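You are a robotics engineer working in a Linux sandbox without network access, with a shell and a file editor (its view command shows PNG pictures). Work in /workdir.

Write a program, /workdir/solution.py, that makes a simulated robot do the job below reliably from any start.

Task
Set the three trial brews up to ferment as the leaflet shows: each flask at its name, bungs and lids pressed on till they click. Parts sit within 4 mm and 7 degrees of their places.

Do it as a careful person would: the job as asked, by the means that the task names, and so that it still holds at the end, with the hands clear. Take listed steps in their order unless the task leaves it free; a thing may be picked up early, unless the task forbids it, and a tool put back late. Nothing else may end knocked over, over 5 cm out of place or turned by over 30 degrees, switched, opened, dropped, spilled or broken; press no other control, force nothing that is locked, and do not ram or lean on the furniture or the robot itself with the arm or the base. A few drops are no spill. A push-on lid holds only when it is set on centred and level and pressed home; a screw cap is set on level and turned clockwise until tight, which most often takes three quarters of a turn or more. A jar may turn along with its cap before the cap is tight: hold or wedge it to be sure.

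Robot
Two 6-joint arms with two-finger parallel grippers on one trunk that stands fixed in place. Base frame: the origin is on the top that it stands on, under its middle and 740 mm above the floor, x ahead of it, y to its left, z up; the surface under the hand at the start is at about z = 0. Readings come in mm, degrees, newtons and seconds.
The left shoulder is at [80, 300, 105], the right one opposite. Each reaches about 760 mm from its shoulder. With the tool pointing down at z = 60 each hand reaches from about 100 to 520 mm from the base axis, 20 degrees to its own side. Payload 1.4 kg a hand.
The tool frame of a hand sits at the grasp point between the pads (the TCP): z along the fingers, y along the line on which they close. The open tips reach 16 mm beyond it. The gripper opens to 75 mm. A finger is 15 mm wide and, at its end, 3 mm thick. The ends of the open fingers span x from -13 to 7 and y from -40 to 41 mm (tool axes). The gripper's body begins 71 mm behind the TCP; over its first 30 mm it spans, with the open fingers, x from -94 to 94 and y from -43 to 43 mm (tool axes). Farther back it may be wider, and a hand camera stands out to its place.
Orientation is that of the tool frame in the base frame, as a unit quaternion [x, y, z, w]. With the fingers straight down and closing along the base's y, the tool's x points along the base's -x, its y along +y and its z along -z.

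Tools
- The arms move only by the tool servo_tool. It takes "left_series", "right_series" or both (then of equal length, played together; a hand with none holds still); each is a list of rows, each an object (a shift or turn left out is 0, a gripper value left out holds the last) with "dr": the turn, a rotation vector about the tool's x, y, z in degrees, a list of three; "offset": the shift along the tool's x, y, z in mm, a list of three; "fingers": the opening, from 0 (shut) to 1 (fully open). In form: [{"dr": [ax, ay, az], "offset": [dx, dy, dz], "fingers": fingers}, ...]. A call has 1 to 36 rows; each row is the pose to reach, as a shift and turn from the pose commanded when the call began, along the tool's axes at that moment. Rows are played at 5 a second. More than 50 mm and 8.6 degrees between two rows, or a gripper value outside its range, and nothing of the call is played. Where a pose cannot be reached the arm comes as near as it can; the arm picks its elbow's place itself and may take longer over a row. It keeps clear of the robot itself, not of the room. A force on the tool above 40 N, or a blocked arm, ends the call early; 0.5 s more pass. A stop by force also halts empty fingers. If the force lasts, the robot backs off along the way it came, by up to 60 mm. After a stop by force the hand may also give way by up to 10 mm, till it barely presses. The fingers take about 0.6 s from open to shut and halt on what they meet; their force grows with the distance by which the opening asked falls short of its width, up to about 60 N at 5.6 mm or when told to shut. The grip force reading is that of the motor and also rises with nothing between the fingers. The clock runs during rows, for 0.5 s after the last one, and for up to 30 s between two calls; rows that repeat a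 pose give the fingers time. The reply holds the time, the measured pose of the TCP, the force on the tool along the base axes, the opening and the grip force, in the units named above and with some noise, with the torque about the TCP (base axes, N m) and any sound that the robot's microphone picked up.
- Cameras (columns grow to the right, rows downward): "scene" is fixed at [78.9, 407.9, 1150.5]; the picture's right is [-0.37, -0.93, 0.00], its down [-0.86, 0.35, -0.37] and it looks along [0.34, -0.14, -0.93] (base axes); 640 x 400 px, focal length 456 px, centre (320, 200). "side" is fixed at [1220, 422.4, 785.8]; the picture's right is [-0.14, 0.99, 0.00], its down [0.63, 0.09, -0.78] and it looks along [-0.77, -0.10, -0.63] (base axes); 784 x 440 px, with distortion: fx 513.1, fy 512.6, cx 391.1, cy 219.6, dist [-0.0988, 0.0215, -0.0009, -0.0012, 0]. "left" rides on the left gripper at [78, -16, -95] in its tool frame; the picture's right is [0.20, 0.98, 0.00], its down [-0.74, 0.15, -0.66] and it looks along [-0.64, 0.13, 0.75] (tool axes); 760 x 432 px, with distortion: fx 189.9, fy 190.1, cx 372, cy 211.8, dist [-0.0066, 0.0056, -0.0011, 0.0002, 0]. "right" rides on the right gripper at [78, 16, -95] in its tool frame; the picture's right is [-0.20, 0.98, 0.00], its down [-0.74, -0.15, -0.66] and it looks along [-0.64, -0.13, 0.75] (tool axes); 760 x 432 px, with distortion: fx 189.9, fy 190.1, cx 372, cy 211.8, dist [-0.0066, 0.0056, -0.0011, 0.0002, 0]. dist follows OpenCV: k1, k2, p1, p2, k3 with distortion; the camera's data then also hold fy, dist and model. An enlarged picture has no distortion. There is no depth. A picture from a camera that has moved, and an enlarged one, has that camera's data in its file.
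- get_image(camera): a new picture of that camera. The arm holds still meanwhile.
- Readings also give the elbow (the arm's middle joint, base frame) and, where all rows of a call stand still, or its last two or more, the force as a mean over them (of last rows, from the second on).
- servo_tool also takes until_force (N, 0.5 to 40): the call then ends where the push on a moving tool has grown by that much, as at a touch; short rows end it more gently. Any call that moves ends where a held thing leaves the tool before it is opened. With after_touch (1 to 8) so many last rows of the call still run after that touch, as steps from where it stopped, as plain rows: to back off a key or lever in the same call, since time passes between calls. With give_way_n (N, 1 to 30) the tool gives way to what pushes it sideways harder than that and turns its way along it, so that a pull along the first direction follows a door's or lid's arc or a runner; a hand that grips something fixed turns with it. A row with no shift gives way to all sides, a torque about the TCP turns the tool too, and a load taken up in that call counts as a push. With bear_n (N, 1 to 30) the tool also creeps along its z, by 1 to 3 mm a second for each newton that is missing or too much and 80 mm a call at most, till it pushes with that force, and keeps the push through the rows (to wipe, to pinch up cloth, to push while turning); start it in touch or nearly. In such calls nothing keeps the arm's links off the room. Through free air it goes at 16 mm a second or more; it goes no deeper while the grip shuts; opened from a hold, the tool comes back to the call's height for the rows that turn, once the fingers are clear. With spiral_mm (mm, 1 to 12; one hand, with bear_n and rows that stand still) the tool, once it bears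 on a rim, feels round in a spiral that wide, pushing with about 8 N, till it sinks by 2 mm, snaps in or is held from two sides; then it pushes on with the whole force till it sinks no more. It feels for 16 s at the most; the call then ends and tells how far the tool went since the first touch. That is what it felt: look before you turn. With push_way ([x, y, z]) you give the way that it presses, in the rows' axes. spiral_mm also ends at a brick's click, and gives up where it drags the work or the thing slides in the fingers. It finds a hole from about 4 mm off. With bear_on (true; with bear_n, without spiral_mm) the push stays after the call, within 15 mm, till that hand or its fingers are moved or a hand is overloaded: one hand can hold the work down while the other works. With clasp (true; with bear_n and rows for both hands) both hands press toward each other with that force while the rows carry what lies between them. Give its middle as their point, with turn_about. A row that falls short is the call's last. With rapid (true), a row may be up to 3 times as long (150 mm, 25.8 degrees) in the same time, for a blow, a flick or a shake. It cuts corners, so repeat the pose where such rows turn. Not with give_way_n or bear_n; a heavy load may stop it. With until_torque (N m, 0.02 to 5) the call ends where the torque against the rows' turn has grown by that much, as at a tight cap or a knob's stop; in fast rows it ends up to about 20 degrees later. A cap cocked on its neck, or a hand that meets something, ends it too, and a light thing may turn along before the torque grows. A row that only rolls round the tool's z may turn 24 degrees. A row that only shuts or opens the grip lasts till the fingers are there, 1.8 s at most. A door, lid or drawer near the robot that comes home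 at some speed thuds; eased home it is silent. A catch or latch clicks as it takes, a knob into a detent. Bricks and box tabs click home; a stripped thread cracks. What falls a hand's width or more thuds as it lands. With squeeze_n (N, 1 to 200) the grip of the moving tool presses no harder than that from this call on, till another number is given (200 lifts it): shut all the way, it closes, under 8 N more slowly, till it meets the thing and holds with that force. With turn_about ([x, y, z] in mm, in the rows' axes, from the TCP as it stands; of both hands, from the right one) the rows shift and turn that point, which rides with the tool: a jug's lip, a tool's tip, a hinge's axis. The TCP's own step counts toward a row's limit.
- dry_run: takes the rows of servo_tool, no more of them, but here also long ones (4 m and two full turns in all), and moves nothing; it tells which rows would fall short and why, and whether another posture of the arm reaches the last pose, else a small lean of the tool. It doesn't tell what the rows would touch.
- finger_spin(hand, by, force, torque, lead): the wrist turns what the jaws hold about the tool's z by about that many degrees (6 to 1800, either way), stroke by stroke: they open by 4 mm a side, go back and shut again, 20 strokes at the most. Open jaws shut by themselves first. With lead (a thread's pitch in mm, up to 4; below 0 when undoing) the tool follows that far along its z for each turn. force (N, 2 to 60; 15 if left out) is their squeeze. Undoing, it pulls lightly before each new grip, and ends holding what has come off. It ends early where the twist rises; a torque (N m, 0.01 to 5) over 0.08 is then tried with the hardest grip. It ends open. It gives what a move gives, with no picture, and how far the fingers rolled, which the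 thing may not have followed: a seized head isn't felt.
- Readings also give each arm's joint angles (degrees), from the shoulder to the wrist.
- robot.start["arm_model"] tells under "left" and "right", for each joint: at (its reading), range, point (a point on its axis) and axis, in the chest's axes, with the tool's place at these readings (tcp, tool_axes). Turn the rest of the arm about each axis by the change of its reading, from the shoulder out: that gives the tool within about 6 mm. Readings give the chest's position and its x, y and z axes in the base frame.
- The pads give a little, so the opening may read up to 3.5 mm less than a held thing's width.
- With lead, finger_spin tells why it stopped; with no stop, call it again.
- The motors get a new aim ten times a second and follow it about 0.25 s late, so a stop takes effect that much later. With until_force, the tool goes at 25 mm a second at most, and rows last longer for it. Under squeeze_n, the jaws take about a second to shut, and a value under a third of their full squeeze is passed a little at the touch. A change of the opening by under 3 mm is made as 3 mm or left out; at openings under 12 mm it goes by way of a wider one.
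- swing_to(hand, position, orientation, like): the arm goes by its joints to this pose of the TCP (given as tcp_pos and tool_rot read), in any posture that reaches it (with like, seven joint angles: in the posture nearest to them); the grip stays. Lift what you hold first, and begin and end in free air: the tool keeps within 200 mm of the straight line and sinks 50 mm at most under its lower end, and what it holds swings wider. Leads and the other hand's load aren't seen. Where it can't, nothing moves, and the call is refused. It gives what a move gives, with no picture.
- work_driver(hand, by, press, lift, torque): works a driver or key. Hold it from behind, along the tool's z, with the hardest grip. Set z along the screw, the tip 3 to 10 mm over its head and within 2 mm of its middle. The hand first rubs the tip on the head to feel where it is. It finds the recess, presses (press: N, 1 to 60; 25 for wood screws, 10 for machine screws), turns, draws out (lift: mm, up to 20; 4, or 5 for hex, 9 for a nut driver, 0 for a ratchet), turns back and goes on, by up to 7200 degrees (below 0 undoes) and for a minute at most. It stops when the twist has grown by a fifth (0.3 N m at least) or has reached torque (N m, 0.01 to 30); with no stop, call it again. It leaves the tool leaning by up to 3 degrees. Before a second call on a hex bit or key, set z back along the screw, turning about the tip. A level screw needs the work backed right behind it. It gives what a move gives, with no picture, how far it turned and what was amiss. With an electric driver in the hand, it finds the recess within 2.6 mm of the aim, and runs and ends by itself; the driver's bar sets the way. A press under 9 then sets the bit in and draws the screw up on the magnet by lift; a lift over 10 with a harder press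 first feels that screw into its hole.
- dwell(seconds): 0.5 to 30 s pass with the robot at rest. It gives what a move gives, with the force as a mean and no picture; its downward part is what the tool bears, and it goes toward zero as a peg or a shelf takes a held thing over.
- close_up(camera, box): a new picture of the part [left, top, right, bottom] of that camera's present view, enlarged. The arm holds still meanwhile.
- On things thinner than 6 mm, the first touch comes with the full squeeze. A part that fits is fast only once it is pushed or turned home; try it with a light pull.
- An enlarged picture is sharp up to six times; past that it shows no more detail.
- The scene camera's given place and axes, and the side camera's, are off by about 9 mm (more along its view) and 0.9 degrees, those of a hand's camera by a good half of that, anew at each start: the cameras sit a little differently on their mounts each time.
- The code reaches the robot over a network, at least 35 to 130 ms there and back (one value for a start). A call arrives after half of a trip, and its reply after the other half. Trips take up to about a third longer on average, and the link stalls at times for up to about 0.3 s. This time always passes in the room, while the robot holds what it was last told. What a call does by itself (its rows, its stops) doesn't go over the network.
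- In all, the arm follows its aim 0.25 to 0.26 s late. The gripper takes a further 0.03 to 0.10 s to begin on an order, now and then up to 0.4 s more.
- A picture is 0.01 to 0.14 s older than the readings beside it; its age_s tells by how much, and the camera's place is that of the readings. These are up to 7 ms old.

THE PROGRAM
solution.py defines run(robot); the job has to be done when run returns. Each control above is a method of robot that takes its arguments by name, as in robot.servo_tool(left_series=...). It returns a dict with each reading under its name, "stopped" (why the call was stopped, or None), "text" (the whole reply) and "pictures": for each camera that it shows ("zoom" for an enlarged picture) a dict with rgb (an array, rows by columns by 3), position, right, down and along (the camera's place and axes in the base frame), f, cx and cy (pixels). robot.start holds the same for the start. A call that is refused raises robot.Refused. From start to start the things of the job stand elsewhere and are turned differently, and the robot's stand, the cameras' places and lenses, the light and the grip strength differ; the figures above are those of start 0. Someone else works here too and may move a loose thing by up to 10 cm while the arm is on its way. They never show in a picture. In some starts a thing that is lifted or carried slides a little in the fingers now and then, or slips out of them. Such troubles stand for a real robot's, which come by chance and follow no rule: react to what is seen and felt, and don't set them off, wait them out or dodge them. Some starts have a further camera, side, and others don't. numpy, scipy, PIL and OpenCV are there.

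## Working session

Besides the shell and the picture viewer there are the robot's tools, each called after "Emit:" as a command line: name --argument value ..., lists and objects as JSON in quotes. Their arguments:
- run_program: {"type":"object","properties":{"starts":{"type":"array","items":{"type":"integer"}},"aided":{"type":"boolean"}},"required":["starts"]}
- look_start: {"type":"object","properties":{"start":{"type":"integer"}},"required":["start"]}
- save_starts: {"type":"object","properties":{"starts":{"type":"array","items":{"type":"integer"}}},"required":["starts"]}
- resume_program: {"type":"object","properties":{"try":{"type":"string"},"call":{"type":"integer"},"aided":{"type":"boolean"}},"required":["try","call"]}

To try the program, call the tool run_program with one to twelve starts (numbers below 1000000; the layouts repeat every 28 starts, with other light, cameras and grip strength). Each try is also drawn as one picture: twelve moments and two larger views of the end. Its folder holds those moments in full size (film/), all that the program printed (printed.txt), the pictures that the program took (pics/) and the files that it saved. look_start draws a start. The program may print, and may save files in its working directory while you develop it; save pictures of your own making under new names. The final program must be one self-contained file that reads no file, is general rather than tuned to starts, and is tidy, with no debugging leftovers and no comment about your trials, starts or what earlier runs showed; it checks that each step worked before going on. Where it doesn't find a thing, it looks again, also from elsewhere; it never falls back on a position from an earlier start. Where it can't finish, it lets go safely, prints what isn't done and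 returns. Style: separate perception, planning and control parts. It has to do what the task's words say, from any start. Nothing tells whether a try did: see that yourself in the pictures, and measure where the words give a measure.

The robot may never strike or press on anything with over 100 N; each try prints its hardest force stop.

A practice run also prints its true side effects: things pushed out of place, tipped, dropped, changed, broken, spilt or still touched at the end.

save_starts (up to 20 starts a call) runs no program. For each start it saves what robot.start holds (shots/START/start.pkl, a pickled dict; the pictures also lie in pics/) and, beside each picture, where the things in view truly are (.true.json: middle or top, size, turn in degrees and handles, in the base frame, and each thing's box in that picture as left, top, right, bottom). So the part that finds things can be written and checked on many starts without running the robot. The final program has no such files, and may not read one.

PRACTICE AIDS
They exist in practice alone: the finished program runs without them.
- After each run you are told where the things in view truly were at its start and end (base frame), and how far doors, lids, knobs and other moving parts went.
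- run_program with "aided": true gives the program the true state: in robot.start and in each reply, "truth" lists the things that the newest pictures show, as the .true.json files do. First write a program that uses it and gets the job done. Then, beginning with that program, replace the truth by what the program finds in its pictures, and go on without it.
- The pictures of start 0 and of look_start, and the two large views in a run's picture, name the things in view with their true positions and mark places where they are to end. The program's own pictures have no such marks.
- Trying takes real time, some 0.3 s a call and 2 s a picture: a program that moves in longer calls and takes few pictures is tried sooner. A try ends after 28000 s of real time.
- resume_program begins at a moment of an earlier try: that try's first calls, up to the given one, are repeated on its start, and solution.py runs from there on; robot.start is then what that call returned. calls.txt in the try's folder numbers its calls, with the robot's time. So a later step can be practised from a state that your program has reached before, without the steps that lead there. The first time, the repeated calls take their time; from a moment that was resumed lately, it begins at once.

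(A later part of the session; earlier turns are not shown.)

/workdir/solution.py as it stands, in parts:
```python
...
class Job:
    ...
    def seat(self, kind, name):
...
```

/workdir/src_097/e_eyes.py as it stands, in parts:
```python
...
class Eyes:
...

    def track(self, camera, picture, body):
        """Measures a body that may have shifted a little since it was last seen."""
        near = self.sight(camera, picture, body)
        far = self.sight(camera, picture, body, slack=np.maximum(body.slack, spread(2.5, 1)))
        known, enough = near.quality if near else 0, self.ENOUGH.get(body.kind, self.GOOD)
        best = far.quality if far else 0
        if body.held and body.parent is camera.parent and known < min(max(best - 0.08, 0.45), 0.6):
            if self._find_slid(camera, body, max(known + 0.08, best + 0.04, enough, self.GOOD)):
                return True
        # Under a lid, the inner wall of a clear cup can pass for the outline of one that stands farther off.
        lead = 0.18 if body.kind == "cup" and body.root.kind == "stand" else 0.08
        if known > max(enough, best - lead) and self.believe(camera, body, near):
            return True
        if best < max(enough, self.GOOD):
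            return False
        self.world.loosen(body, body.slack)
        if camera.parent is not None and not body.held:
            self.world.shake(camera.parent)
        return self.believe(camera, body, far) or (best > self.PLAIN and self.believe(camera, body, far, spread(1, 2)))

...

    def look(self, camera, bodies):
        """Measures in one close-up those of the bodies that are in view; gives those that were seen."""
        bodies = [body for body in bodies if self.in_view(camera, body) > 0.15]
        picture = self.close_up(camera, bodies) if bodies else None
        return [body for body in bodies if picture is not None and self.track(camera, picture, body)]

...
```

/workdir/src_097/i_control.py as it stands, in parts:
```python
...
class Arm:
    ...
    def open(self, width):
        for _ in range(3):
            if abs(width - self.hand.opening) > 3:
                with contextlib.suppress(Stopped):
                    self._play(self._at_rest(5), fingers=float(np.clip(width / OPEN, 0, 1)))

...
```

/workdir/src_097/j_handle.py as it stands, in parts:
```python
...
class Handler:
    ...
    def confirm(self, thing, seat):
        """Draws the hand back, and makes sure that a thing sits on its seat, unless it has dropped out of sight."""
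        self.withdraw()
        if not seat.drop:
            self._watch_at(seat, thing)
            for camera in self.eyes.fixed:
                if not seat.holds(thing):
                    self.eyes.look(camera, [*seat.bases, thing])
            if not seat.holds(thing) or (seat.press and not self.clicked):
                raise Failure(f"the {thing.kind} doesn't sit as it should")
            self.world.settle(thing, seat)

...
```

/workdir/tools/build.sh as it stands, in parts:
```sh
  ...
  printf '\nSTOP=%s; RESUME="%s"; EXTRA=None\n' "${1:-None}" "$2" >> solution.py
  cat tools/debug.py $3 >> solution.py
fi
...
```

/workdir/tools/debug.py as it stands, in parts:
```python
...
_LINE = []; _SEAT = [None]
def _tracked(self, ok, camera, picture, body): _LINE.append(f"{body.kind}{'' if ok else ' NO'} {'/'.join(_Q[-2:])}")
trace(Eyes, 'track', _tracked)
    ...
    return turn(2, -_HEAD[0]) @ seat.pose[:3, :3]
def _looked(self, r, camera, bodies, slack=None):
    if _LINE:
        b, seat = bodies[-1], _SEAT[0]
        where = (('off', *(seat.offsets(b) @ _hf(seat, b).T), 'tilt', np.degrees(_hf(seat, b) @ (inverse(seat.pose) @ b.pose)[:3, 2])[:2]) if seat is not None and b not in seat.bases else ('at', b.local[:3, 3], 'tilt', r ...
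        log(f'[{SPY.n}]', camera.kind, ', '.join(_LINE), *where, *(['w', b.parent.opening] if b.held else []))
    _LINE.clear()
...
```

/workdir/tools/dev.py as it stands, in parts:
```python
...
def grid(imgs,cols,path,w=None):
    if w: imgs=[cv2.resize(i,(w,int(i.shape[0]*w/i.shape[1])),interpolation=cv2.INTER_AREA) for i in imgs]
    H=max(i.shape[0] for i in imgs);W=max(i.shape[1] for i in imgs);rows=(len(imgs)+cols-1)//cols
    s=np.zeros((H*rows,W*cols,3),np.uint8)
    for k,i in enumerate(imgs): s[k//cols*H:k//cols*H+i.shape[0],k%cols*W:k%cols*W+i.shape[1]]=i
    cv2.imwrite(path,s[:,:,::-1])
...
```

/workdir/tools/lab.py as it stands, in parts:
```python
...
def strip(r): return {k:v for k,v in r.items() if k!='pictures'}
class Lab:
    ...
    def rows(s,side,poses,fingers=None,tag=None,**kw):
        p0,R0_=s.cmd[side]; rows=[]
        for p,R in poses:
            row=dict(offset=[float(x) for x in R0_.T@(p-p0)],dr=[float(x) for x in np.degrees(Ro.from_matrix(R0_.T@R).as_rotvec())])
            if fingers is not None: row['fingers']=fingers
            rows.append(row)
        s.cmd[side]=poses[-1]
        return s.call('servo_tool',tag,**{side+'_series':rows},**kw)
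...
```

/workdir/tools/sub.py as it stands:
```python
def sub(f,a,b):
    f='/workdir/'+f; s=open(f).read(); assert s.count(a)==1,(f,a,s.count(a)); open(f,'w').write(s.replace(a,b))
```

```bash
cd /workdir && python3 - <<'E'
import re,glob
tot=0;rows=[]
for f in sorted(glob.glob('runs/0[89]*/log.txt')+glob.glob('runs/07[5-9]*/log.txt')):
    L=[l.strip() for l in open(f)]
    for i,l in enumerate(L):
        m=re.match(r'\[\d+\] (scene|side) .*?(\w+)( NO)? (\d+|-)/(\d+|-) (off|at) .* w [\d.]+$',l)
        if m:
            tot+=1
            near=0 if m[4]=='-' else int(m[4]); far=0 if m[5]=='-' else int(m[5])
            if not m[3] and (far-near>=8 or near<36): rows.append((f[5:17],L[i-1][:110],l[:120],L[i+1][:120],L[i+2][:110]))
print(tot,len(rows))
for r in rows[:22]: print(r[0]);print('   ',r[2]);print('   ',r[3]);print('   ',r[4])
import collections
c=collections.Counter()
for f in sorted(glob.glob('runs/0[89]*/log.txt')):
    for l in open(f):
        m=re.match(r'\s*\[\d+\] (left|right) .*?(\w+) NO (\d+|-)/(\d+|-) (off|at) .* w [\d.]+$',l)
        if m:c[m[2]]+=1
print(c)
E
```

```text
2019 124
075_start84/
    [679] side cup 94/94, lid 54/67 off [-2.2 -0.6 29.3] tilt [-0.8 -0.8] w 40.3
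    [680] left cup 84/84, lid 66/69 off [-1.3 -0.6 30.3] tilt [ 0. -0.] w 40.3
    [681] come_in miss [-2.   0.2 -2.4] z 266.7
075_start84/
    [745] side cup 92/92, lid 63/77 off [-6.8 -2.  23.9] tilt [ 1.3 -0.9] w 40.6
    [746] left cup 94/94, lid 53/58 off [-1.3 -1.4 30. ] tilt [ 0.5 -1. ] w 40.6
    [747] come_in miss [-0.8  0.6 -2.8] z 265.3
075_start90/
    [201] scene stand 76/76, plum 58/69 off [-5.2  9.4 34.9] tilt [ 1.7 -3.5] w 38.0
    [202] side stand 80/80, plum NO 31/35 off [-5.2  9.4 34.9] tilt [ 1.7 -3.5] w 38.0
    slid False 29 50 32 30 43 31 25 31 26 24 25 21
075_start91/
    [208] scene stand 85/85, plum 68/76 off [-8.2  2.1 34.7] tilt [ 2.6 -1. ] w 37.8
    [209] side stand 73/74, plum 52/56 off [-7.2 -0.4 34.5] tilt [ 2.  -0.1] w 37.8
    slid False 31 51 14 29 51 19 30 39 21 14 20 20
075_start92/
    [488] scene bung 66/79 off [ 1.8  3.  40.7] tilt [0.6 0.1] w 31.9
    [489] side bung 44/89 off [ 0.3 -0.8 40.5] tilt [0.6 0.1] w 31.9
    [490] left bung 87/87, cup 85/85 off [-0.  -1.  39.8] tilt [0.5 0.1] w 31.9
075_start92/
    [489] side bung 44/89 off [ 0.3 -0.8 40.5] tilt [0.6 0.1] w 31.9
    [490] left bung 87/87, cup 85/85 off [-0.  -1.  39.8] tilt [0.5 0.1] w 31.9
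    [491] come_in miss [-1.3  0.8 -2.7] z 251.3
075_start92/
    [560] side cup 47/56 off [-2.  -0.9 68.3] tilt [ 0.  -0.4] w 19.4
    [561] left cup 85/87, float 82/84 off [-1.4  0.  68.8] tilt [-0.1 -0.4] w 19.4
    [562] come_in miss [ 0.  0. -3.] z 279.2
075_start92/
    [697] scene bung 54/73, water 67/70, tube 43/76 off [-2.8  1.4 84.9] [-1.5  0.7 83.7] tilt [-0.8 -0.4] w 8.1
    [698] side water 79/80, tube 84/86 off [-2.7  1.3 84.9] [-1.3  0.2 83.6] tilt [-0.9 -0.2] w 8.1
    [699] left bung 79/79, tube 74/77 off [ 2.7  1.5 83.1] [ 1.9  1.4 83.9] tilt [ 0.5 -0.3] w 8.1
075_start93/
    [417] scene plum 52/69 off [-4.9 -5.1 35.6] tilt [0.7 0.2] w 26.5
    [418] left plum 25/71, bung 68/68 off [-0.9 -0.2 35.7] tilt [0.5 0.2] w 26.5
    [419] come_in miss [-1.4 -0.2 -2.4] z 209.7
075_start93/
    [486] scene cider 40/63 off [-2.7  0.6 34.9] tilt [ 0.9 -0.3] w 28.6
    [487] left cider 58/75, bung 72/72 off [-2.3 -0.7 34.8] tilt [ 0.9 -0.1] w 28.6
    [488] come_in miss [-1.6 -0.  -2.5] z 207.5
075_start93/
    [702] scene cup 98/98, float 73/92 off [-0.8  1.3 69.6] tilt [0.7 0.9] w 19.1
    [703] left cup 96/96, float 80/83 off [-1.5  0.5 69.6] tilt [-0.   0.2] w 19.1
    [704] come_in miss [-0.6 -1.6 -1. ] z 281.2
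075_start93/
    [889] scene bung 78/79, water 79/81, tube 58/66 off [-8.4 -1.  86.7] [-4.4  1.8 83. ] tilt [-2.4  0. ] w 7.1
    [890] side water 82/82, tube 83/82 off [-8.1 -1.  87.6] [-3.7  1.7 83.5] tilt [-2.6 -0.1] w 7.1
    [891] left bung 77/75, water 89/89, tube 57/58 off [-7.2 -0.6 88.1] [-2.2  0.8 83.6] tilt [-3.  0.] w 7.1
075_start94/
    [720] side cup 93/93, lid 49/57 off [-0.1 -0.  29.3] tilt [0.1 0.1] w 40.6
    [721] left cup 89/89, lid 73/73 off [-0.1 -0.1 29.4] tilt [0.1 0.1] w 40.6
    [722] come_in miss [ 0.7 -0.7 -0.2] z 270.2
075_start98/
    [70] scene stand 85/85, water -/70 off [-3.2 -1.7 33.5] tilt [0.8 0.6] w 50.0
    [71] side stand 81/81 off [-3.2 -1.7 33.5] tilt [0.8 0.6] w 50.0
    [72] left stand 66/66, water 88/88 off [-3.1 -1.8 33.5] tilt [0.7 0.4] w 50.0
075_start98/
    [522] scene cider 56/85 off [ 4.8  8.4 35.7] tilt [0.3 0. ] w 28.9
    [523] side cider 14/76, bung 60/60 off [ 0.4 -0.4 35.2] tilt [ 0.3 -0. ] w 28.9
    [524] left cider 71/71, bung 81/82 off [ 0.3 -0.3 35.2] tilt [ 0.3 -0. ] w 28.9
077_start101
    [773] side cup 90/90, lid 61/76 off [-7.5 -1.5 24.8] tilt [ 1.  -0.3] w 39.6
    [774] left cup 83/83, lid 69/69 off [-1.7 -0.7 30.8] tilt [ 0.7 -0.3] w 39.6
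    [775] come_in miss [-0.6 -1.2 -0.9] z 268.3
077_start101
    [883] side cup 92/93, lid 61/81 off [-4.9 -1.9 21.4] tilt [ 0.7 -0. ] w 40.7
    [884] left cup 92/92, lid 57/61 off [ 0.1 -2.4 27.8] tilt [0.3 0.1] w 40.7
    [885] come_in miss [ 0.  -1.   0.3] z 269.2
077_start102
    [152] scene stand 81/80, ginger 60/68 off [-2.  -0.8 33.4] tilt [0.9 0. ] w 37.0
    [153] side stand 78/78 off [-2.  -0.8 33.4] tilt [0.9 0. ] w 37.0
    slid False 25 38 15 20 34 22 16 26 29 17 29 27
077_start103
    [423] scene plum 46/73 off [ 3.1 -4.  36.9] tilt [ 0.7 -0.4] w 28.1
    [424] side plum 33/72, bung 60/60 off [-1.9 -0.4 36.3] tilt [ 0.7 -0.5] w 28.1
    [425] left plum 72/72, bung 72/71 off [-2.  -0.5 36.5] tilt [ 0.7 -0.5] w 28.1
077_start103
    [472] scene cider 46/63 off [ 9.5 -1.6 36.1] tilt [1.  0.1] w 26.5
    [473] side cider 17/67, bung 65/65 off [ 0.2  0.5 35.2] tilt [1.1 0. ] w 26.5
    [474] left cider 71/71, bung 72/73 off [-0.1  0.2 35.6] tilt [1.1 0.1] w 26.5
077_start105
    [549] side bung 87/88, cup 64/92 off [-1.2 -3.  42.3] tilt [-1.2  0.7] w 31.9
    [550] left bung 88/89, cup 78/77 off [ 0.5 -1.2 40.4] tilt [-1.3  0.8] w 31.9
    [551] come_in miss [-1.3 -0.6 -1.5] z 250.2
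077_start105
    [836] side bung 84/84, water 84/85, tube 65/76 off [-6.6  2.  83.5] [-1.9 -1.2 79.4] tilt [-2.7 -0. ] w 7.9
    [837] left bung 78/79, water 81/82, tube 55/56 off [-5.7  0.  77.9] [-3.7 -0.3 76.1] tilt [-1.2 -0.3] w 7.9
    [838] come_in miss [-1.1  0.3 -1. ] z 305.6
Counter({'float': 4})
```

```bash
cd /workdir && python3 - <<'E'
exec(open('tools/sub.py').read())
sub('src/e_eyes.py','''    def track(self, camera, picture, body):
        """Measures a body that may have shifted a little since it was last seen."""
''','''    def track(self, camera, picture, body, steady=False):
        """Measures a body that may have shifted a little since it was last seen; a steady one only if it hasn't."""
''')
sub('src/e_eyes.py','''        if best < max(enough, self.GOOD):
            return False
''','''        if steady or best < max(enough, self.GOOD):
            return False
''')
sub('src/e_eyes.py','''    def look(self, camera, bodies):
''','''    def look(self, camera, bodies, steady=None):
''')
sub('src/e_eyes.py','''if picture is not None and self.track(camera, picture, body)]''','''if picture is not None and self.track(camera, picture, body, body is steady)]''')
sub('src/j_handle.py','''        for camera in self.eyes.fixed:
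            self.eyes.look(camera, [*seat.bases, thing])
        for shift in self.AIMS:''','''        for camera in self.eyes.fixed:          # whether the thing has slid, only the hand's camera sees well
            self.eyes.look(camera, [*seat.bases, thing], steady=thing)
        for shift in self.AIMS:''')
sub('tools/debug.py','def _tracked(self, ok, camera, picture, body):','def _tracked(self, ok, camera, picture, body, *a):')
sub('tools/debug.py','def _looked(self, r, camera, bodies, slack=None):','def _looked(self, r, camera, bodies, steady=None):')
E
tools/build.sh final; awk 'length>120' solution.py | wc -l; diff solution_097.py solution.py; cp solution.py solution_098.py
cat > /tmp/l.py <<'E'
exec(open('/workdir/tools/dev.py').read())
fs=sorted(glob.glob('/workdir/runs/097_start279/film/*.png'))
grid([cv2.imread(f)[:,:,::-1] for f in fs],3,'/tmp/l.png',560)
E
python3 /tmp/l.py
```

```text
0
1220,1221c1220,1221
<     def track(self, camera, picture, body):
<         """Measures a body that may have shifted a little since it was last seen."""
---
>     def track(self, camera, picture, body, steady=False):
>         """Measures a body that may have shifted a little since it was last seen; a steady one only if it hasn't."""
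1233c1233
<         if best < max(enough, self.GOOD):
---
>         if steady or best < max(enough, self.GOOD):
1263c1263
<     def look(self, camera, bodies):
---
>     def look(self, camera, bodies, steady=None):
1267c1267
<         return [body for body in bodies if picture is not None and self.track(camera, picture, body)]
---
>         return [body for body in bodies if picture is not None and self.track(camera, picture, body, body is steady)]
2580,2581c2580,2581
<         for camera in self.eyes.fixed:
<             self.eyes.look(camera, [*seat.bases, thing])
---
>         for camera in self.eyes.fixed:          # whether the thing has slid, only the hand's camera sees well
>             self.eyes.look(camera, [*seat.bases, thing], steady=thing)
```

View /tmp/l.png

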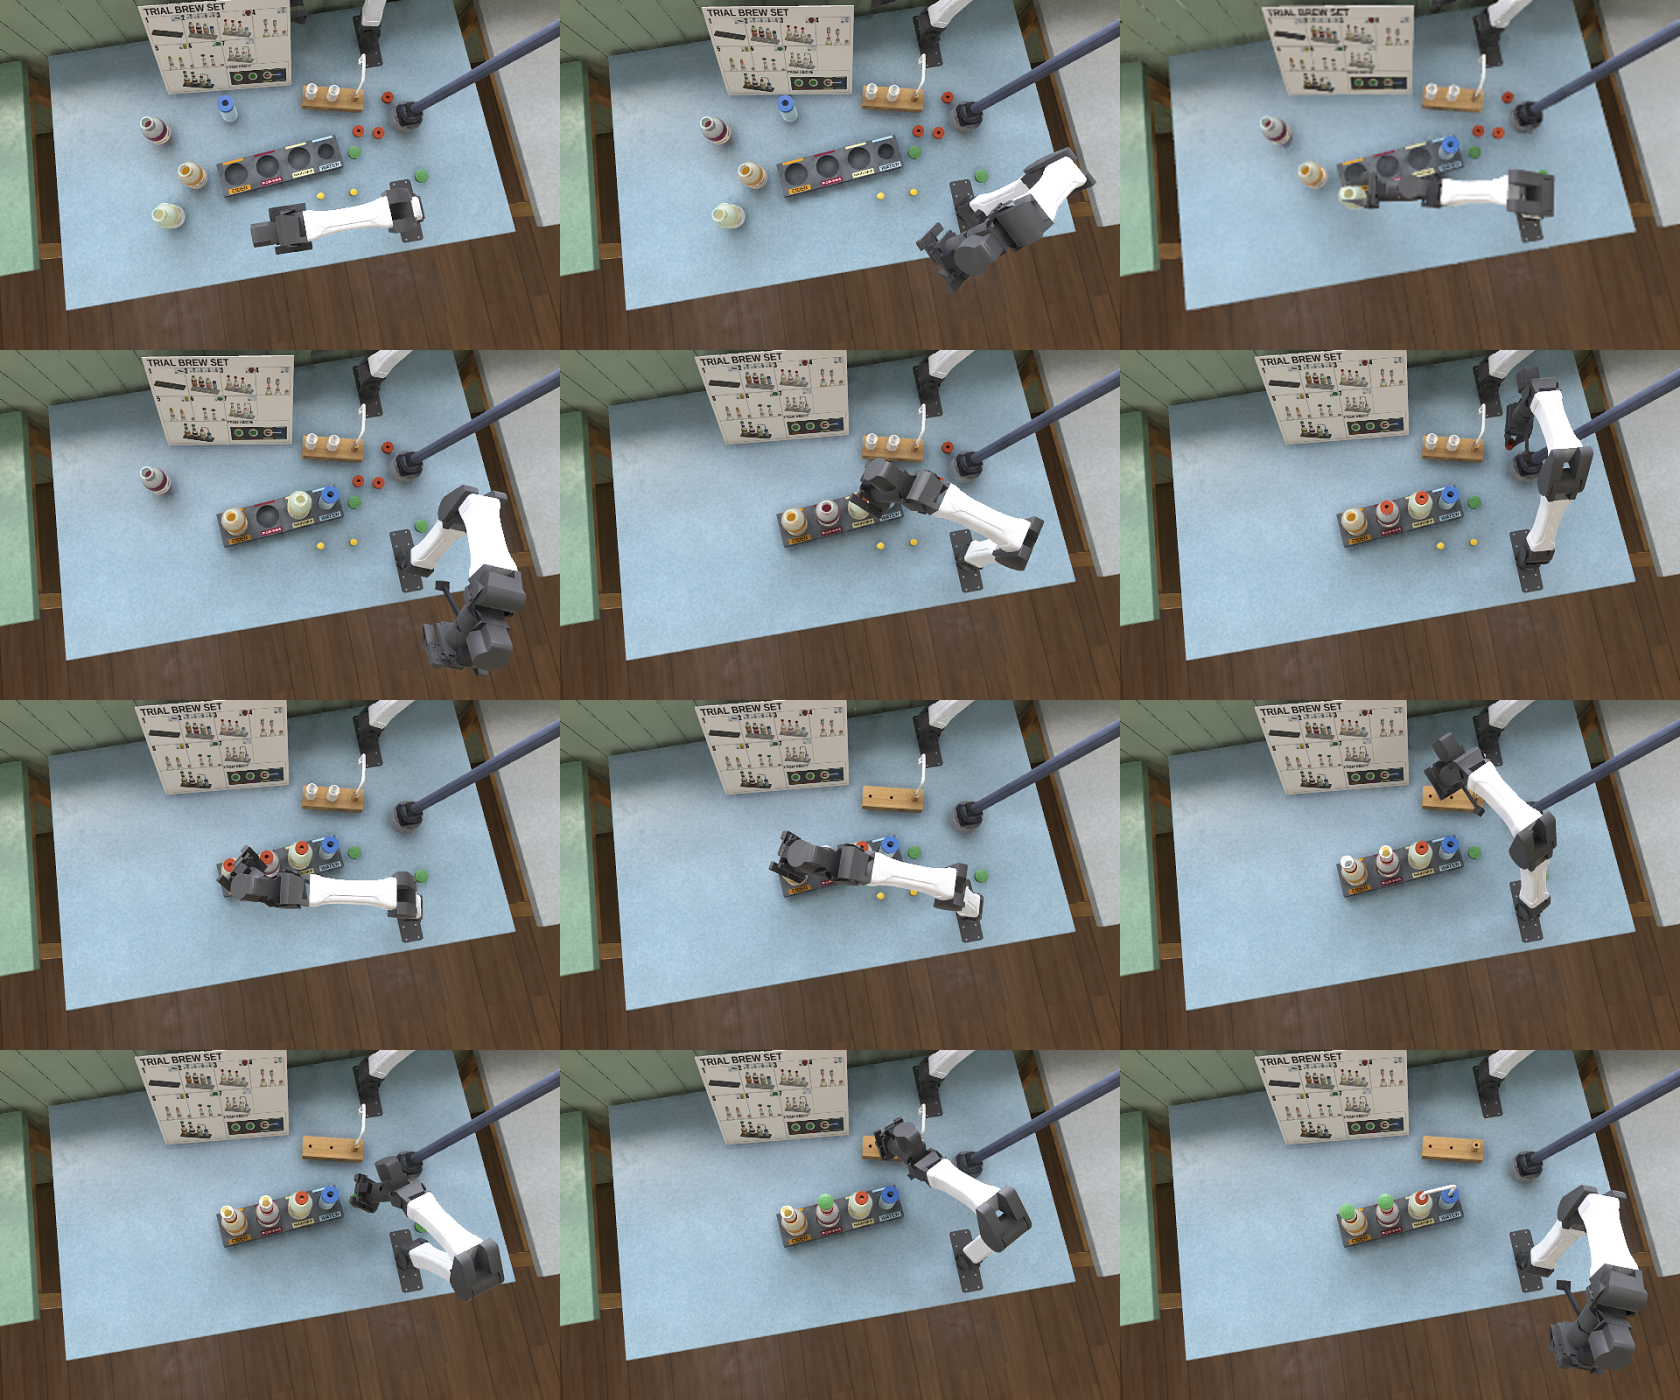

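Emit:
run_program --starts '[281,282,284,285,286,287,288,289,290,291,292,293]'

```text
start 281: the program ran to its end; ended at 1142 s after 934 calls; force stops 0; side effects: none; picture: runs/098_start281/film.png
truly, at the start (base frame, mm): flask stand middle [235.0, 326.0, 12.0], turned -88.0 degrees; cider flask middle [120.0, 626.0, 78.0], turned -104.0 degrees; plum wine flask middle [316.0, 729.0, 78.0], turned -102.0 degrees; ginger beer flask middle [162.0, 760.0, 78.0], turned -121.0 degrees; catch jar middle [264.0, 616.0, 58.0], turned -59.0 degrees; airlock cup middle [451.0, 165.0, 52.0], turned -95.0 degrees; airlock float middle [83.0, 119.0, 15.0], turned -122.0 degrees; airlock cup middle [444.0, 95.0, 52.0], turned -95.0 degrees; airlock float middle [193.0, 58.0, 15.0], turned -62.0 degrees; blow-off tube middle [484.0, 16.0, 88.0], turned 175.0 degrees; bored bung middle [338.0, 67.0, 14.0], turned -100.0 degrees; bored bung middle [259.0, 32.0, 14.0], turned -93.0 degrees; bored bung middle [131.0, 48.0, 14.0], turned -55.0 degrees; airlock lid middle [117.0, -46.0, 6.0], turned -103.0 degrees; airlock lid middle [127.0, -108.0, 6.0], turned -90.0 degrees; leaflet middle [573.0, 441.0, 133.0], turned -102.0 degrees
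truly, at the end (base frame, mm): flask stand middle [235.0, 326.0, 12.0], turned -88.0 degrees; cider flask middle [234.0, 470.0, 86.0], turned -156.0 degrees; plum wine flask middle [237.0, 367.0, 86.0], turned -121.0 degrees; ginger beer flask middle [242.0, 263.0, 86.0], turned 151.0 degrees; catch jar middle [246.0, 170.0, 66.0], turned -155.0 degrees; airlock cup middle [237.0, 367.0, 195.0], turned -10.0 degrees; airlock float middle [236.0, 471.0, 203.0], turned 52.0 degrees; airlock cup middle [234.0, 470.0, 195.0], turned 13.0 degrees; airlock float middle [236.0, 366.0, 203.0], turned -103.0 degrees; blow-off tube middle [244.0, 220.0, 142.0], turned -88.0 degrees; bored bung middle [237.0, 367.0, 161.0], turned -31.0 degrees; bored bung middle [242.0, 263.0, 161.0], turned -29.0 degrees; bored bung middle [234.0, 470.0, 161.0], turned 24.0 degrees; airlock lid middle [234.0, 470.0, 235.0], turned 71.0 degrees; airlock lid middle [237.0, 367.0, 235.0], turned 19.0 degrees; pressing plate middle [219.0, -787.0, 20.0], turned -90.0 degrees

start 282: the program ran to its end; ended at 916 s after 766 calls; force stops 0; side effects: none; picture: runs/098_start282/film.png
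truly, at the start (base frame, mm): flask stand middle [392.0, 202.0, 12.0], turned -135.0 degrees; cider flask middle [569.0, 505.0, 78.0], turned -140.0 degrees; plum wine flask middle [618.0, 350.0, 78.0], turned -146.0 degrees; ginger beer flask middle [792.0, 460.0, 78.0], turned -136.0 degrees; catch jar middle [689.0, 287.0, 58.0], turned -168.0 degrees; airlock cup middle [447.0, 1.0, 52.0], turned -137.0 degrees; airlock float middle [146.0, 145.0, 15.0], turned -132.0 degrees; airlock cup middle [396.0, -47.0, 52.0], turned -137.0 degrees; airlock float middle [228.0, 41.0, 15.0], turned -167.0 degrees; blow-off tube middle [373.0, -132.0, 88.0], turned 133.0 degrees; bored bung middle [324.0, -2.0, 14.0], turned -121.0 degrees; bored bung middle [261.0, -31.0, 14.0], turned -108.0 degrees; bored bung middle [251.0, -125.0, 14.0], turned -136.0 degrees; airlock lid middle [134.0, -84.0, 6.0], turned -131.0 degrees; airlock lid middle [73.0, -142.0, 6.0], turned -157.0 degrees; airlock holder middle [392.0, -50.0, 35.0], turned -137.0 degrees
truly, at the end (base frame, mm): flask stand middle [392.0, 202.0, 12.0], turned -135.0 degrees; cider flask middle [497.0, 300.0, 86.0], turned -159.0 degrees; plum wine flask middle [422.0, 226.0, 86.0], turned -173.0 degrees; ginger beer flask middle [351.0, 152.0, 86.0], turned 176.0 degrees; catch jar middle [283.0, 89.0, 66.0], turned 110.0 degrees; airlock cup middle [422.0, 226.0, 195.0], turned -48.0 degrees; airlock float middle [423.0, 226.0, 203.0], turned 23.0 degrees; airlock cup middle [498.0, 300.0, 195.0], turned -31.0 degrees; airlock float middle [499.0, 300.0, 203.0], turned 158.0 degrees; blow-off tube middle [320.0, 123.0, 142.0], turned -136.0 degrees; bored bung middle [497.0, 300.0, 161.0], turned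 -69.0 degrees; bored bung middle [422.0, 226.0, 161.0], turned -83.0 degrees; bored bung middle [351.0, 152.0, 161.0], turned -94.0 degrees; airlock lid middle [422.0, 226.0, 235.0], turned -63.0 degrees; airlock lid middle [498.0, 300.0, 235.0], turned -51.0 degrees

start 284: the program ran to its end; ended at 870 s after 759 calls; force stops 0; side effects: none; picture: runs/098_start284/film.png
truly, at the start (base frame, mm): flask stand middle [422.0, 279.0, 12.0], turned -139.0 degrees; cider flask middle [503.0, 597.0, 78.0], turned -121.0 degrees; plum wine flask middle [802.0, 369.0, 78.0], turned -110.0 degrees; ginger beer flask middle [646.0, 568.0, 78.0], turned -148.0 degrees; catch jar middle [688.0, 423.0, 58.0], turned -167.0 degrees; airlock cup middle [388.0, -49.0, 52.0], turned -163.0 degrees; airlock float middle [234.0, 262.0, 15.0], turned -157.0 degrees; airlock cup middle [322.0, -69.0, 52.0], turned -163.0 degrees; airlock float middle [174.0, 46.0, 15.0], turned -134.0 degrees; blow-off tube middle [264.0, -137.0, 88.0], turned 107.0 degrees; bored bung middle [396.0, 78.0, 14.0], turned -165.0 degrees; bored bung middle [257.0, 73.0, 14.0], turned -105.0 degrees; bored bung middle [142.0, -4.0, 14.0], turned -130.0 degrees; airlock lid middle [104.0, 110.0, 6.0], turned -133.0 degrees; airlock lid middle [-7.0, 102.0, 6.0], turned -146.0 degrees; airlock holder middle [317.0, -71.0, 35.0], turned -163.0 degrees
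truly, at the end (base frame, mm): flask stand middle [422.0, 278.0, 12.0], turned -139.0 degrees; cider flask middle [535.0, 368.0, 86.0], turned -141.0 degrees; plum wine flask middle [454.0, 300.0, 86.0], turned -125.0 degrees; ginger beer flask middle [375.0, 231.0, 86.0], turned -161.0 degrees; catch jar middle [307.0, 172.0, 66.0], turned 151.0 degrees; airlock cup middle [455.0, 300.0, 195.0], turned -82.0 degrees; airlock float middle [536.0, 369.0, 203.0], turned -81.0 degrees; airlock cup middle [535.0, 368.0, 195.0], turned -60.0 degrees; airlock float middle [453.0, 300.0, 203.0], turned -79.0 degrees; blow-off tube middle [343.0, 204.0, 140.0], turned -139.0 degrees; bored bung middle [535.0, 368.0, 161.0], turned -141.0 degrees; bored bung middle [375.0, 231.0, 161.0], turned -71.0 degrees; bored bung middle [454.0, 300.0, 161.0], turned -35.0 degrees; airlock lid middle [535.0, 368.0, 235.0], turned -5.0 degrees; airlock lid middle [455.0, 300.0, 235.0], turned -57.0 degrees; airlock holder middle [316.0, -68.0, 35.0], turned -163.0 degrees

start 285: the program ran to its end; ended at 872 s after 754 calls; force stops 0; side effects: none; picture: runs/098_start285/film.png
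truly, at the start (base frame, mm): flask stand middle [396.0, 206.0, 12.0], turned -130.0 degrees; cider flask middle [571.0, 471.0, 78.0], turned -146.0 degrees; plum wine flask middle [724.0, 412.0, 78.0], turned -110.0 degrees; ginger beer flask middle [651.0, 568.0, 78.0], turned -127.0 degrees; catch jar middle [584.0, 229.0, 58.0], turned -140.0 degrees; airlock cup middle [339.0, -74.0, 52.0], turned -141.0 degrees; airlock float middle [173.0, 232.0, 15.0], turned -128.0 degrees; airlock cup middle [284.0, -118.0, 52.0], turned -141.0 degrees; airlock float middle [153.0, 147.0, 15.0], turned -101.0 degrees; blow-off tube middle [261.0, -197.0, 88.0], turned 137.0 degrees; bored bung middle [258.0, -22.0, 14.0], turned -147.0 degrees; bored bung middle [190.0, -42.0, 14.0], turned -135.0 degrees; bored bung middle [164.0, -107.0, 14.0], turned -155.0 degrees; airlock lid middle [55.0, 119.0, 6.0], turned -106.0 degrees; airlock lid middle [100.0, 48.0, 6.0], turned -96.0 degrees; airlock holder middle [280.0, -121.0, 35.0], turned -141.0 degrees
truly, at the end (base frame, mm): flask stand middle [396.0, 206.0, 12.0], turned -130.0 degrees; cider flask middle [491.0, 313.0, 86.0], turned -161.0 degrees; plum wine flask middle [424.0, 232.0, 86.0], turned -137.0 degrees; ginger beer flask middle [357.0, 151.0, 86.0], turned -168.0 degrees; catch jar middle [300.0, 82.0, 66.0], turned 180.0 degrees; airlock cup middle [423.0, 232.0, 195.0], turned -45.0 degrees; airlock float middle [492.0, 314.0, 203.0], turned -26.0 degrees; airlock cup middle [491.0, 313.0, 195.0], turned -87.0 degrees; airlock float middle [421.0, 234.0, 203.0], turned 30.0 degrees; blow-off tube middle [330.0, 119.0, 140.0], turned -130.0 degrees; bored bung middle [424.0, 232.0, 161.0],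 turned -137.0 degrees; bored bung middle [491.0, 313.0, 161.0], turned -71.0 degrees; bored bung middle [357.0, 151.0, 161.0], turned -78.0 degrees; airlock lid middle [491.0, 313.0, 235.0], turned -35.0 degrees; airlock lid middle [423.0, 232.0, 235.0], turned 26.0 degrees; airlock holder middle [280.0, -119.0, 35.0], turned -142.0 degrees

start 286: the program ran to its end; ended at 1018 s after 892 calls; force stops 0; side effects: none; picture: runs/098_start286/film.png
truly, at the start (base frame, mm): flask stand middle [388.0, 223.0, 12.0], turned -129.0 degrees; cider flask middle [570.0, 479.0, 78.0], turned -140.0 degrees; plum wine flask middle [762.0, 350.0, 78.0], turned -162.0 degrees; ginger beer flask middle [743.0, 484.0, 78.0], turned -124.0 degrees; catch jar middle [633.0, 215.0, 58.0], turned -102.0 degrees; airlock cup middle [435.0, -10.0, 52.0], turned -135.0 degrees; airlock float middle [200.0, 205.0, 15.0], turned -121.0 degrees; airlock cup middle [386.0, -60.0, 52.0], turned -135.0 degrees; airlock float middle [214.0, 30.0, 15.0], turned -165.0 degrees; blow-off tube middle [367.0, -146.0, 88.0], turned 135.0 degrees; bored bung middle [261.0, -20.0, 14.0], turned -150.0 degrees; bored bung middle [230.0, -111.0, 14.0], turned -141.0 degrees; bored bung middle [145.0, -88.0, 14.0], turned -107.0 degrees; airlock lid middle [130.0, 35.0, 6.0], turned -153.0 degrees; airlock lid middle [56.0, 124.0, 6.0], turned -113.0 degrees; airlock holder middle [382.0, -63.0, 35.0], turned -135.0 degrees
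truly, at the end (base frame, mm): flask stand middle [388.0, 223.0, 12.0], turned -129.0 degrees; cider flask middle [485.0, 333.0, 86.0], turned -150.0 degrees; plum wine flask middle [419.0, 248.0, 86.0], turned 179.0 degrees; ginger beer flask middle [352.0, 171.0, 86.0], turned -159.0 degrees; catch jar middle [293.0, 99.0, 66.0], turned -134.0 degrees; airlock cup middle [419.0, 248.0, 195.0], turned -44.0 degrees; airlock float middle [485.0, 334.0, 203.0], turned -141.0 degrees; airlock cup middle [484.0, 333.0, 195.0], turned -42.0 degrees; airlock float middle [419.0, 247.0, 203.0], turned -117.0 degrees; blow-off tube middle [324.0, 137.0, 142.0], turned -129.0 degrees; bored bung middle [485.0, 333.0, 161.0], turned -150.0 degrees; bored bung middle [419.0, 248.0, 161.0], turned -91.0 degrees; bored bung middle [352.0, 171.0, 161.0], turned -69.0 degrees; airlock lid middle [419.0, 248.0, 235.0], turned -57.0 degrees; airlock lid middle [484.0, 333.0, 235.0], turned -144.0 degrees; airlock holder middle [380.0, -62.0, 35.0], turned -136.0 degrees

start 287: the program ran to its end; ended at 873 s after 750 calls; force stops 0; side effects: none; picture: runs/098_start287/film.png
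truly, at the start (base frame, mm): flask stand middle [423.0, 269.0, 12.0], turned -139.0 degrees; cider flask middle [617.0, 469.0, 78.0], turned -120.0 degrees; plum wine flask middle [785.0, 401.0, 78.0], turned -116.0 degrees; ginger beer flask middle [745.0, 582.0, 78.0], turned -157.0 degrees; catch jar middle [675.0, 251.0, 58.0], turned -143.0 degrees; airlock cup middle [389.0, 19.0, 52.0], turned -113.0 degrees; airlock float middle [174.0, 215.0, 15.0], turned -165.0 degrees; airlock cup middle [362.0, -46.0, 52.0], turned -113.0 degrees; airlock float middle [149.0, 122.0, 15.0], turned -172.0 degrees; blow-off tube middle [377.0, -133.0, 88.0], turned 157.0 degrees; bored bung middle [290.0, 61.0, 14.0], turned -127.0 degrees; bored bung middle [206.0, -10.0, 14.0], turned -111.0 degrees; bored bung middle [164.0, -111.0, 14.0], turned -125.0 degrees; airlock lid middle [232.0, 111.0, 6.0], turned -114.0 degrees; airlock lid middle [156.0, 40.0, 6.0], turned -144.0 degrees; airlock holder middle [360.0, -50.0, 35.0], turned -113.0 degrees
truly, at the end (base frame, mm): flask stand middle [423.0, 269.0, 12.0], turned -139.0 degrees; cider flask middle [537.0, 356.0, 86.0], turned -130.0 degrees; plum wine flask middle [455.0, 289.0, 86.0], turned -127.0 degrees; ginger beer flask middle [377.0, 221.0, 86.0], turned 133.0 degrees; catch jar middle [308.0, 162.0, 66.0], turned -167.0 degrees; airlock cup middle [536.0, 356.0, 195.0], turned -67.0 degrees; airlock float middle [536.0, 357.0, 203.0], turned -60.0 degrees; airlock cup middle [456.0, 290.0, 195.0], turned -8.0 degrees; airlock float middle [457.0, 290.0, 203.0], turned -156.0 degrees; blow-off tube middle [345.0, 194.0, 140.0], turned -141.0 degrees; bored bung middle [537.0, 356.0, 161.0],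 turned -130.0 degrees; bored bung middle [455.0, 289.0, 161.0], turned -37.0 degrees; bored bung middle [377.0, 221.0, 161.0], turned -47.0 degrees; airlock lid middle [536.0, 356.0, 235.0], turned -111.0 degrees; airlock lid middle [456.0, 290.0, 235.0], turned -81.0 degrees; airlock holder middle [360.0, -48.0, 35.0], turned -113.0 degrees

start 288: the program ran to its end; ended at 955 s after 801 calls; force stops 0; side effects: none; picture: runs/098_start288/film.png
truly, at the start (base frame, mm): flask stand middle [424.0, 247.0, 12.0], turned -144.0 degrees; cider flask middle [610.0, 432.0, 78.0], turned -139.0 degrees; plum wine flask middle [736.0, 349.0, 78.0], turned -131.0 degrees; ginger beer flask middle [717.0, 500.0, 78.0], turned -138.0 degrees; catch jar middle [615.0, 239.0, 58.0], turned -108.0 degrees; airlock cup middle [424.0, -19.0, 52.0], turned -142.0 degrees; airlock float middle [291.0, 34.0, 15.0], turned -166.0 degrees; airlock cup middle [369.0, -63.0, 52.0], turned -142.0 degrees; airlock float middle [254.0, 67.0, 15.0], turned -126.0 degrees; blow-off tube middle [340.0, -147.0, 88.0], turned 129.0 degrees; bored bung middle [235.0, 10.0, 14.0], turned -148.0 degrees; bored bung middle [206.0, -117.0, 14.0], turned -153.0 degrees; bored bung middle [131.0, -87.0, 14.0], turned -140.0 degrees; airlock lid middle [61.0, 79.0, 6.0], turned -167.0 degrees; airlock lid middle [140.0, 24.0, 6.0], turned -168.0 degrees; airlock holder middle [365.0, -66.0, 35.0], turned -142.0 degrees
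truly, at the end (base frame, mm): flask stand middle [424.0, 247.0, 12.0], turned -144.0 degrees; cider flask middle [543.0, 327.0, 86.0], turned -168.0 degrees; plum wine flask middle [459.0, 266.0, 86.0], turned -176.0 degrees; ginger beer flask middle [372.0, 206.0, 86.0], turned -155.0 degrees; catch jar middle [299.0, 152.0, 66.0], turned -137.0 degrees; airlock cup middle [459.0, 266.0, 195.0], turned -39.0 degrees; airlock float middle [542.0, 326.0, 203.0], turned 154.0 degrees; airlock cup middle [543.0, 327.0, 195.0], turned -94.0 degrees; airlock float middle [460.0, 266.0, 203.0], turned -134.0 degrees; blow-off tube middle [338.0, 181.0, 140.0], turned -144.0 degrees; bored bung middle [543.0, 327.0, 161.0], turned -168.0 degrees; bored bung middle [459.0, 266.0, 161.0], turned -86.0 degrees; bored bung middle [372.0, 206.0, 161.0], turned -65.0 degrees; airlock lid middle [543.0, 327.0, 235.0], turned -25.0 degrees; airlock lid middle [459.0, 266.0, 235.0], turned -93.0 degrees; airlock holder middle [363.0, -62.0, 35.0], turned -143.0 degrees

start 289: the program ran to its end; ended at 1038 s after 879 calls; force stops 0; side effects: none; picture: runs/098_start289/film.png
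truly, at the start (base frame, mm): flask stand middle [451.0, 250.0, 12.0], turned -146.0 degrees; cider flask middle [589.0, 533.0, 78.0], turned -108.0 degrees; plum wine flask middle [784.0, 385.0, 78.0], turned -134.0 degrees; ginger beer flask middle [732.0, 520.0, 78.0], turned -124.0 degrees; catch jar middle [652.0, 429.0, 58.0], turned -151.0 degrees; airlock cup middle [435.0, 26.0, 52.0], turned -128.0 degrees; airlock float middle [228.0, 206.0, 15.0], turned -133.0 degrees; airlock cup middle [392.0, -29.0, 52.0], turned -128.0 degrees; airlock float middle [135.0, 124.0, 15.0], turned -109.0 degrees; blow-off tube middle [383.0, -117.0, 88.0], turned 142.0 degrees; bored bung middle [279.0, 47.0, 14.0], turned -130.0 degrees; bored bung middle [232.0, -10.0, 14.0], turned -126.0 degrees; bored bung middle [194.0, -86.0, 14.0], turned -155.0 degrees; airlock lid middle [139.0, 34.0, 6.0], turned -121.0 degrees; airlock lid middle [68.0, 71.0, 6.0], turned -129.0 degrees; airlock holder middle [389.0, -33.0, 35.0], turned -128.0 degrees
truly, at the end (base frame, mm): flask stand middle [451.0, 250.0, 12.0], turned -146.0 degrees; cider flask middle [573.0, 328.0, 86.0], turned -150.0 degrees; plum wine flask middle [486.0, 268.0, 86.0], turned 179.0 degrees; ginger beer flask middle [401.0, 211.0, 86.0], turned 179.0 degrees; catch jar middle [325.0, 158.0, 66.0], turned 174.0 degrees; airlock cup middle [486.0, 268.0, 195.0], turned -25.0 degrees; airlock float middle [488.0, 268.0, 203.0], turned -63.0 degrees; airlock cup middle [573.0, 328.0, 195.0], turned -66.0 degrees; airlock float middle [573.0, 328.0, 203.0], turned 27.0 degrees; blow-off tube middle [365.0, 186.0, 141.0], turned -146.0 degrees; bored bung middle [401.0, 211.0, 161.0], turned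 -91.0 degrees; bored bung middle [573.0, 328.0, 161.0], turned -60.0 degrees; bored bung middle [486.0, 268.0, 161.0], turned -91.0 degrees; airlock lid middle [486.0, 268.0, 235.0], turned -1.0 degrees; airlock lid middle [573.0, 328.0, 235.0], turned 3.0 degrees; airlock holder middle [386.0, -30.0, 35.0], turned -129.0 degrees

start 290: the program ran to its end; ended at 1208 s after 947 calls; force stops 0; side effects: none; picture: runs/098_start290/film.png
truly, at the start (base frame, mm): flask stand middle [447.0, 267.0, 12.0], turned -141.0 degrees; cider flask middle [602.0, 536.0, 78.0], turned -152.0 degrees; plum wine flask middle [788.0, 448.0, 78.0], turned -123.0 degrees; ginger beer flask middle [706.0, 610.0, 78.0], turned -119.0 degrees; catch jar middle [681.0, 297.0, 58.0], turned -144.0 degrees; airlock cup middle [395.0, -37.0, 52.0], turned -112.0 degrees; airlock float middle [269.0, 239.0, 15.0], turned -120.0 degrees; airlock cup middle [369.0, -102.0, 52.0], turned -112.0 degrees; airlock float middle [146.0, 87.0, 15.0], turned -115.0 degrees; blow-off tube middle [384.0, -189.0, 88.0], turned 158.0 degrees; bored bung middle [295.0, 68.0, 14.0], turned -104.0 degrees; bored bung middle [206.0, -18.0, 14.0], turned -132.0 degrees; bored bung middle [202.0, -98.0, 14.0], turned -141.0 degrees; airlock lid middle [126.0, 23.0, 6.0], turned -113.0 degrees; airlock lid middle [95.0, -62.0, 6.0], turned -121.0 degrees; airlock holder middle [367.0, -106.0, 35.0], turned -112.0 degrees
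truly, at the end (base frame, mm): flask stand middle [448.0, 267.0, 12.0], turned -141.0 degrees; cider flask middle [562.0, 355.0, 86.0], turned 156.0 degrees; plum wine flask middle [482.0, 289.0, 86.0], turned 177.0 degrees; ginger beer flask middle [402.0, 221.0, 86.0], turned 149.0 degrees; catch jar middle [330.0, 164.0, 66.0], turned -162.0 degrees; airlock cup middle [483.0, 290.0, 195.0], turned -36.0 degrees; airlock float middle [484.0, 289.0, 203.0], turned -67.0 degrees; airlock cup middle [561.0, 355.0, 195.0], turned -56.0 degrees; airlock float middle [564.0, 356.0, 203.0], turned -12.0 degrees; blow-off tube middle [368.0, 195.0, 142.0], turned -142.0 degrees; bored bung middle [562.0, 355.0, 161.0], turned -114.0 degrees; bored bung middle [402.0, 221.0, 161.0], turned -121.0 degrees; bored bung middle [482.0, 289.0, 161.0], turned -93.0 degrees; airlock lid middle [483.0, 290.0, 235.0], turned -4.0 degrees; airlock lid middle [561.0, 355.0, 235.0], turned 53.0 degrees; airlock holder middle [364.0, -99.0, 35.0], turned -114.0 degrees

start 291: the program ran to its end; ended at 830 s after 684 calls; force stops 0; side effects: none; picture: runs/098_start291/film.png
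truly, at the start (base frame, mm): flask stand middle [275.0, 284.0, 12.0], turned -89.0 degrees; cider flask middle [136.0, 544.0, 78.0], turned -88.0 degrees; plum wine flask middle [495.0, 612.0, 78.0], turned -115.0 degrees; ginger beer flask middle [242.0, 733.0, 78.0], turned -98.0 degrees; catch jar middle [403.0, 401.0, 58.0], turned -72.0 degrees; airlock cup middle [462.0, 35.0, 52.0], turned -69.0 degrees; airlock float middle [165.0, 105.0, 15.0], turned -65.0 degrees; airlock cup middle [487.0, -31.0, 52.0], turned -69.0 degrees; airlock float middle [135.0, -19.0, 15.0], turned -109.0 degrees; blow-off tube middle [558.0, -84.0, 88.0], turned -159.0 degrees; bored bung middle [378.0, 14.0, 14.0], turned -82.0 degrees; bored bung middle [318.0, 41.0, 14.0], turned -104.0 degrees; bored bung middle [323.0, -132.0, 14.0], turned -71.0 degrees; airlock lid middle [191.0, -82.0, 6.0], turned -128.0 degrees; airlock lid middle [201.0, -171.0, 6.0], turned -116.0 degrees; leaflet middle [605.0, 298.0, 133.0], turned -89.0 degrees
truly, at the end (base frame, mm): flask stand middle [275.0, 284.0, 12.0], turned -89.0 degrees; cider flask middle [277.0, 428.0, 86.0], turned -127.0 degrees; plum wine flask middle [279.0, 322.0, 86.0], turned -132.0 degrees; ginger beer flask middle [281.0, 218.0, 86.0], turned 155.0 degrees; catch jar middle [283.0, 127.0, 66.0], turned -122.0 degrees; airlock cup middle [279.0, 323.0, 195.0], turned -25.0 degrees; airlock float middle [278.0, 425.0, 203.0], turned 67.0 degrees; airlock cup middle [277.0, 428.0, 195.0], turned 8.0 degrees; airlock float middle [278.0, 323.0, 203.0], turned -15.0 degrees; blow-off tube middle [282.0, 176.0, 140.0], turned -89.0 degrees; bored bung middle [279.0, 322.0, 161.0], turned -42.0 degrees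; bored bung middle [277.0, 428.0, 161.0], turned -37.0 degrees; bored bung middle [281.0, 218.0, 161.0], turned -25.0 degrees; airlock lid middle [277.0, 428.0, 235.0], turned -30.0 degrees; airlock lid middle [279.0, 323.0, 235.0], turned -38.0 degrees

start 292: the program ran to its end; ended at 924 s after 770 calls; force stops 0; side effects: none; picture: runs/098_start292/film.png
truly, at the start (base frame, mm): flask stand middle [428.0, 236.0, 12.0], turned -136.0 degrees; cider flask middle [642.0, 435.0, 78.0], turned -135.0 degrees; plum wine flask middle [763.0, 335.0, 78.0], turned -118.0 degrees; ginger beer flask middle [758.0, 487.0, 78.0], turned -97.0 degrees; catch jar middle [559.0, 199.0, 58.0], turned -173.0 degrees; airlock cup middle [347.0, -10.0, 52.0], turned -103.0 degrees; airlock float middle [182.0, 109.0, 15.0], turned -130.0 degrees; airlock cup middle [331.0, -78.0, 52.0], turned -103.0 degrees; airlock float middle [85.0, 99.0, 15.0], turned -123.0 degrees; blow-off tube middle [360.0, -162.0, 88.0], turned 167.0 degrees; bored bung middle [230.0, 13.0, 14.0], turned -161.0 degrees; bored bung middle [179.0, -35.0, 14.0], turned -142.0 degrees; bored bung middle [131.0, -120.0, 14.0], turned -137.0 degrees; airlock lid middle [105.0, -15.0, 6.0], turned -105.0 degrees; airlock lid middle [25.0, -111.0, 6.0], turned -118.0 degrees; airlock holder middle [330.0, -83.0, 35.0], turned -103.0 degrees
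truly, at the end (base frame, mm): flask stand middle [428.0, 236.0, 12.0], turned -136.0 degrees; cider flask middle [533.0, 332.0, 86.0], turned -126.0 degrees; plum wine flask middle [460.0, 259.0, 86.0], turned -144.0 degrees; ginger beer flask middle [383.0, 186.0, 86.0], turned -142.0 degrees; catch jar middle [318.0, 123.0, 66.0], turned 168.0 degrees; airlock cup middle [460.0, 259.0, 195.0], turned -53.0 degrees; airlock float middle [461.0, 259.0, 203.0], turned -48.0 degrees; airlock cup middle [534.0, 332.0, 195.0], turned -37.0 degrees; airlock float middle [534.0, 332.0, 203.0], turned 7.0 degrees; blow-off tube middle [353.0, 157.0, 140.0], turned -137.0 degrees; bored bung middle [533.0, 332.0, 161.0], turned -126.0 degrees; bored bung middle [460.0, 259.0, 161.0], turned -54.0 degrees; bored bung middle [383.0, 186.0, 161.0], turned -52.0 degrees; airlock lid middle [460.0, 259.0, 235.0], turned 63.0 degrees; airlock lid middle [534.0, 332.0, 235.0], turned 60.0 degrees

start 293: the program ran to its end; ended at 1049 s after 877 calls; force stops 0; side effects: none; picture: runs/098_start293/film.png
truly, at the start (base frame, mm): flask stand middle [430.0, 235.0, 12.0], turned -129.0 degrees; cider flask middle [606.0, 445.0, 78.0], turned -112.0 degrees; plum wine flask middle [742.0, 345.0, 78.0], turned -118.0 degrees; ginger beer flask middle [707.0, 526.0, 78.0], turned -114.0 degrees; catch jar middle [615.0, 213.0, 58.0], turned -152.0 degrees; airlock cup middle [458.0, -28.0, 52.0], turned -141.0 degrees; airlock float middle [123.0, 164.0, 15.0], turned -164.0 degrees; airlock cup middle [404.0, -72.0, 52.0], turned -141.0 degrees; airlock float middle [238.0, 60.0, 15.0], turned -101.0 degrees; blow-off tube middle [375.0,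 -156.0, 88.0], turned 129.0 degrees; bored bung middle [359.0, 5.0, 14.0], turned -132.0 degrees; bored bung middle [221.0, -55.0, 14.0], turned -145.0 degrees; bored bung middle [233.0, -142.0, 14.0], turned -136.0 degrees; airlock lid middle [181.0, 42.0, 6.0], turned -135.0 degrees; airlock lid middle [135.0, -161.0, 6.0], turned -166.0 degrees; airlock holder middle [400.0, -75.0, 35.0], turned -141.0 degrees
truly, at the end (base frame, mm): flask stand middle [430.0, 236.0, 12.0], turned -129.0 degrees; cider flask middle [523.0, 345.0, 86.0], turned -111.0 degrees; plum wine flask middle [458.0, 262.0, 86.0], turned -161.0 degrees; ginger beer flask middle [392.0, 182.0, 86.0], turned -109.0 degrees; catch jar middle [335.0, 111.0, 66.0], turned -180.0 degrees; airlock cup middle [458.0, 262.0, 195.0], turned -41.0 degrees; airlock float middle [524.0, 345.0, 203.0], turned -16.0 degrees; airlock cup middle [523.0, 345.0, 195.0], turned -42.0 degrees; airlock float middle [461.0, 262.0, 203.0], turned -86.0 degrees; blow-off tube middle [365.0, 149.0, 141.0], turned -130.0 degrees; bored bung middle [523.0, 345.0, 161.0], turned -111.0 degrees; bored bung middle [392.0, 182.0, 161.0], turned -109.0 degrees; bored bung middle [458.0, 262.0, 161.0], turned -71.0 degrees; airlock lid middle [458.0, 262.0, 235.0], turned -70.0 degrees; airlock lid middle [523.0, 345.0, 235.0], turned -19.0 degrees; airlock holder middle [398.0, -73.0, 35.0], turned -141.0 degrees
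```

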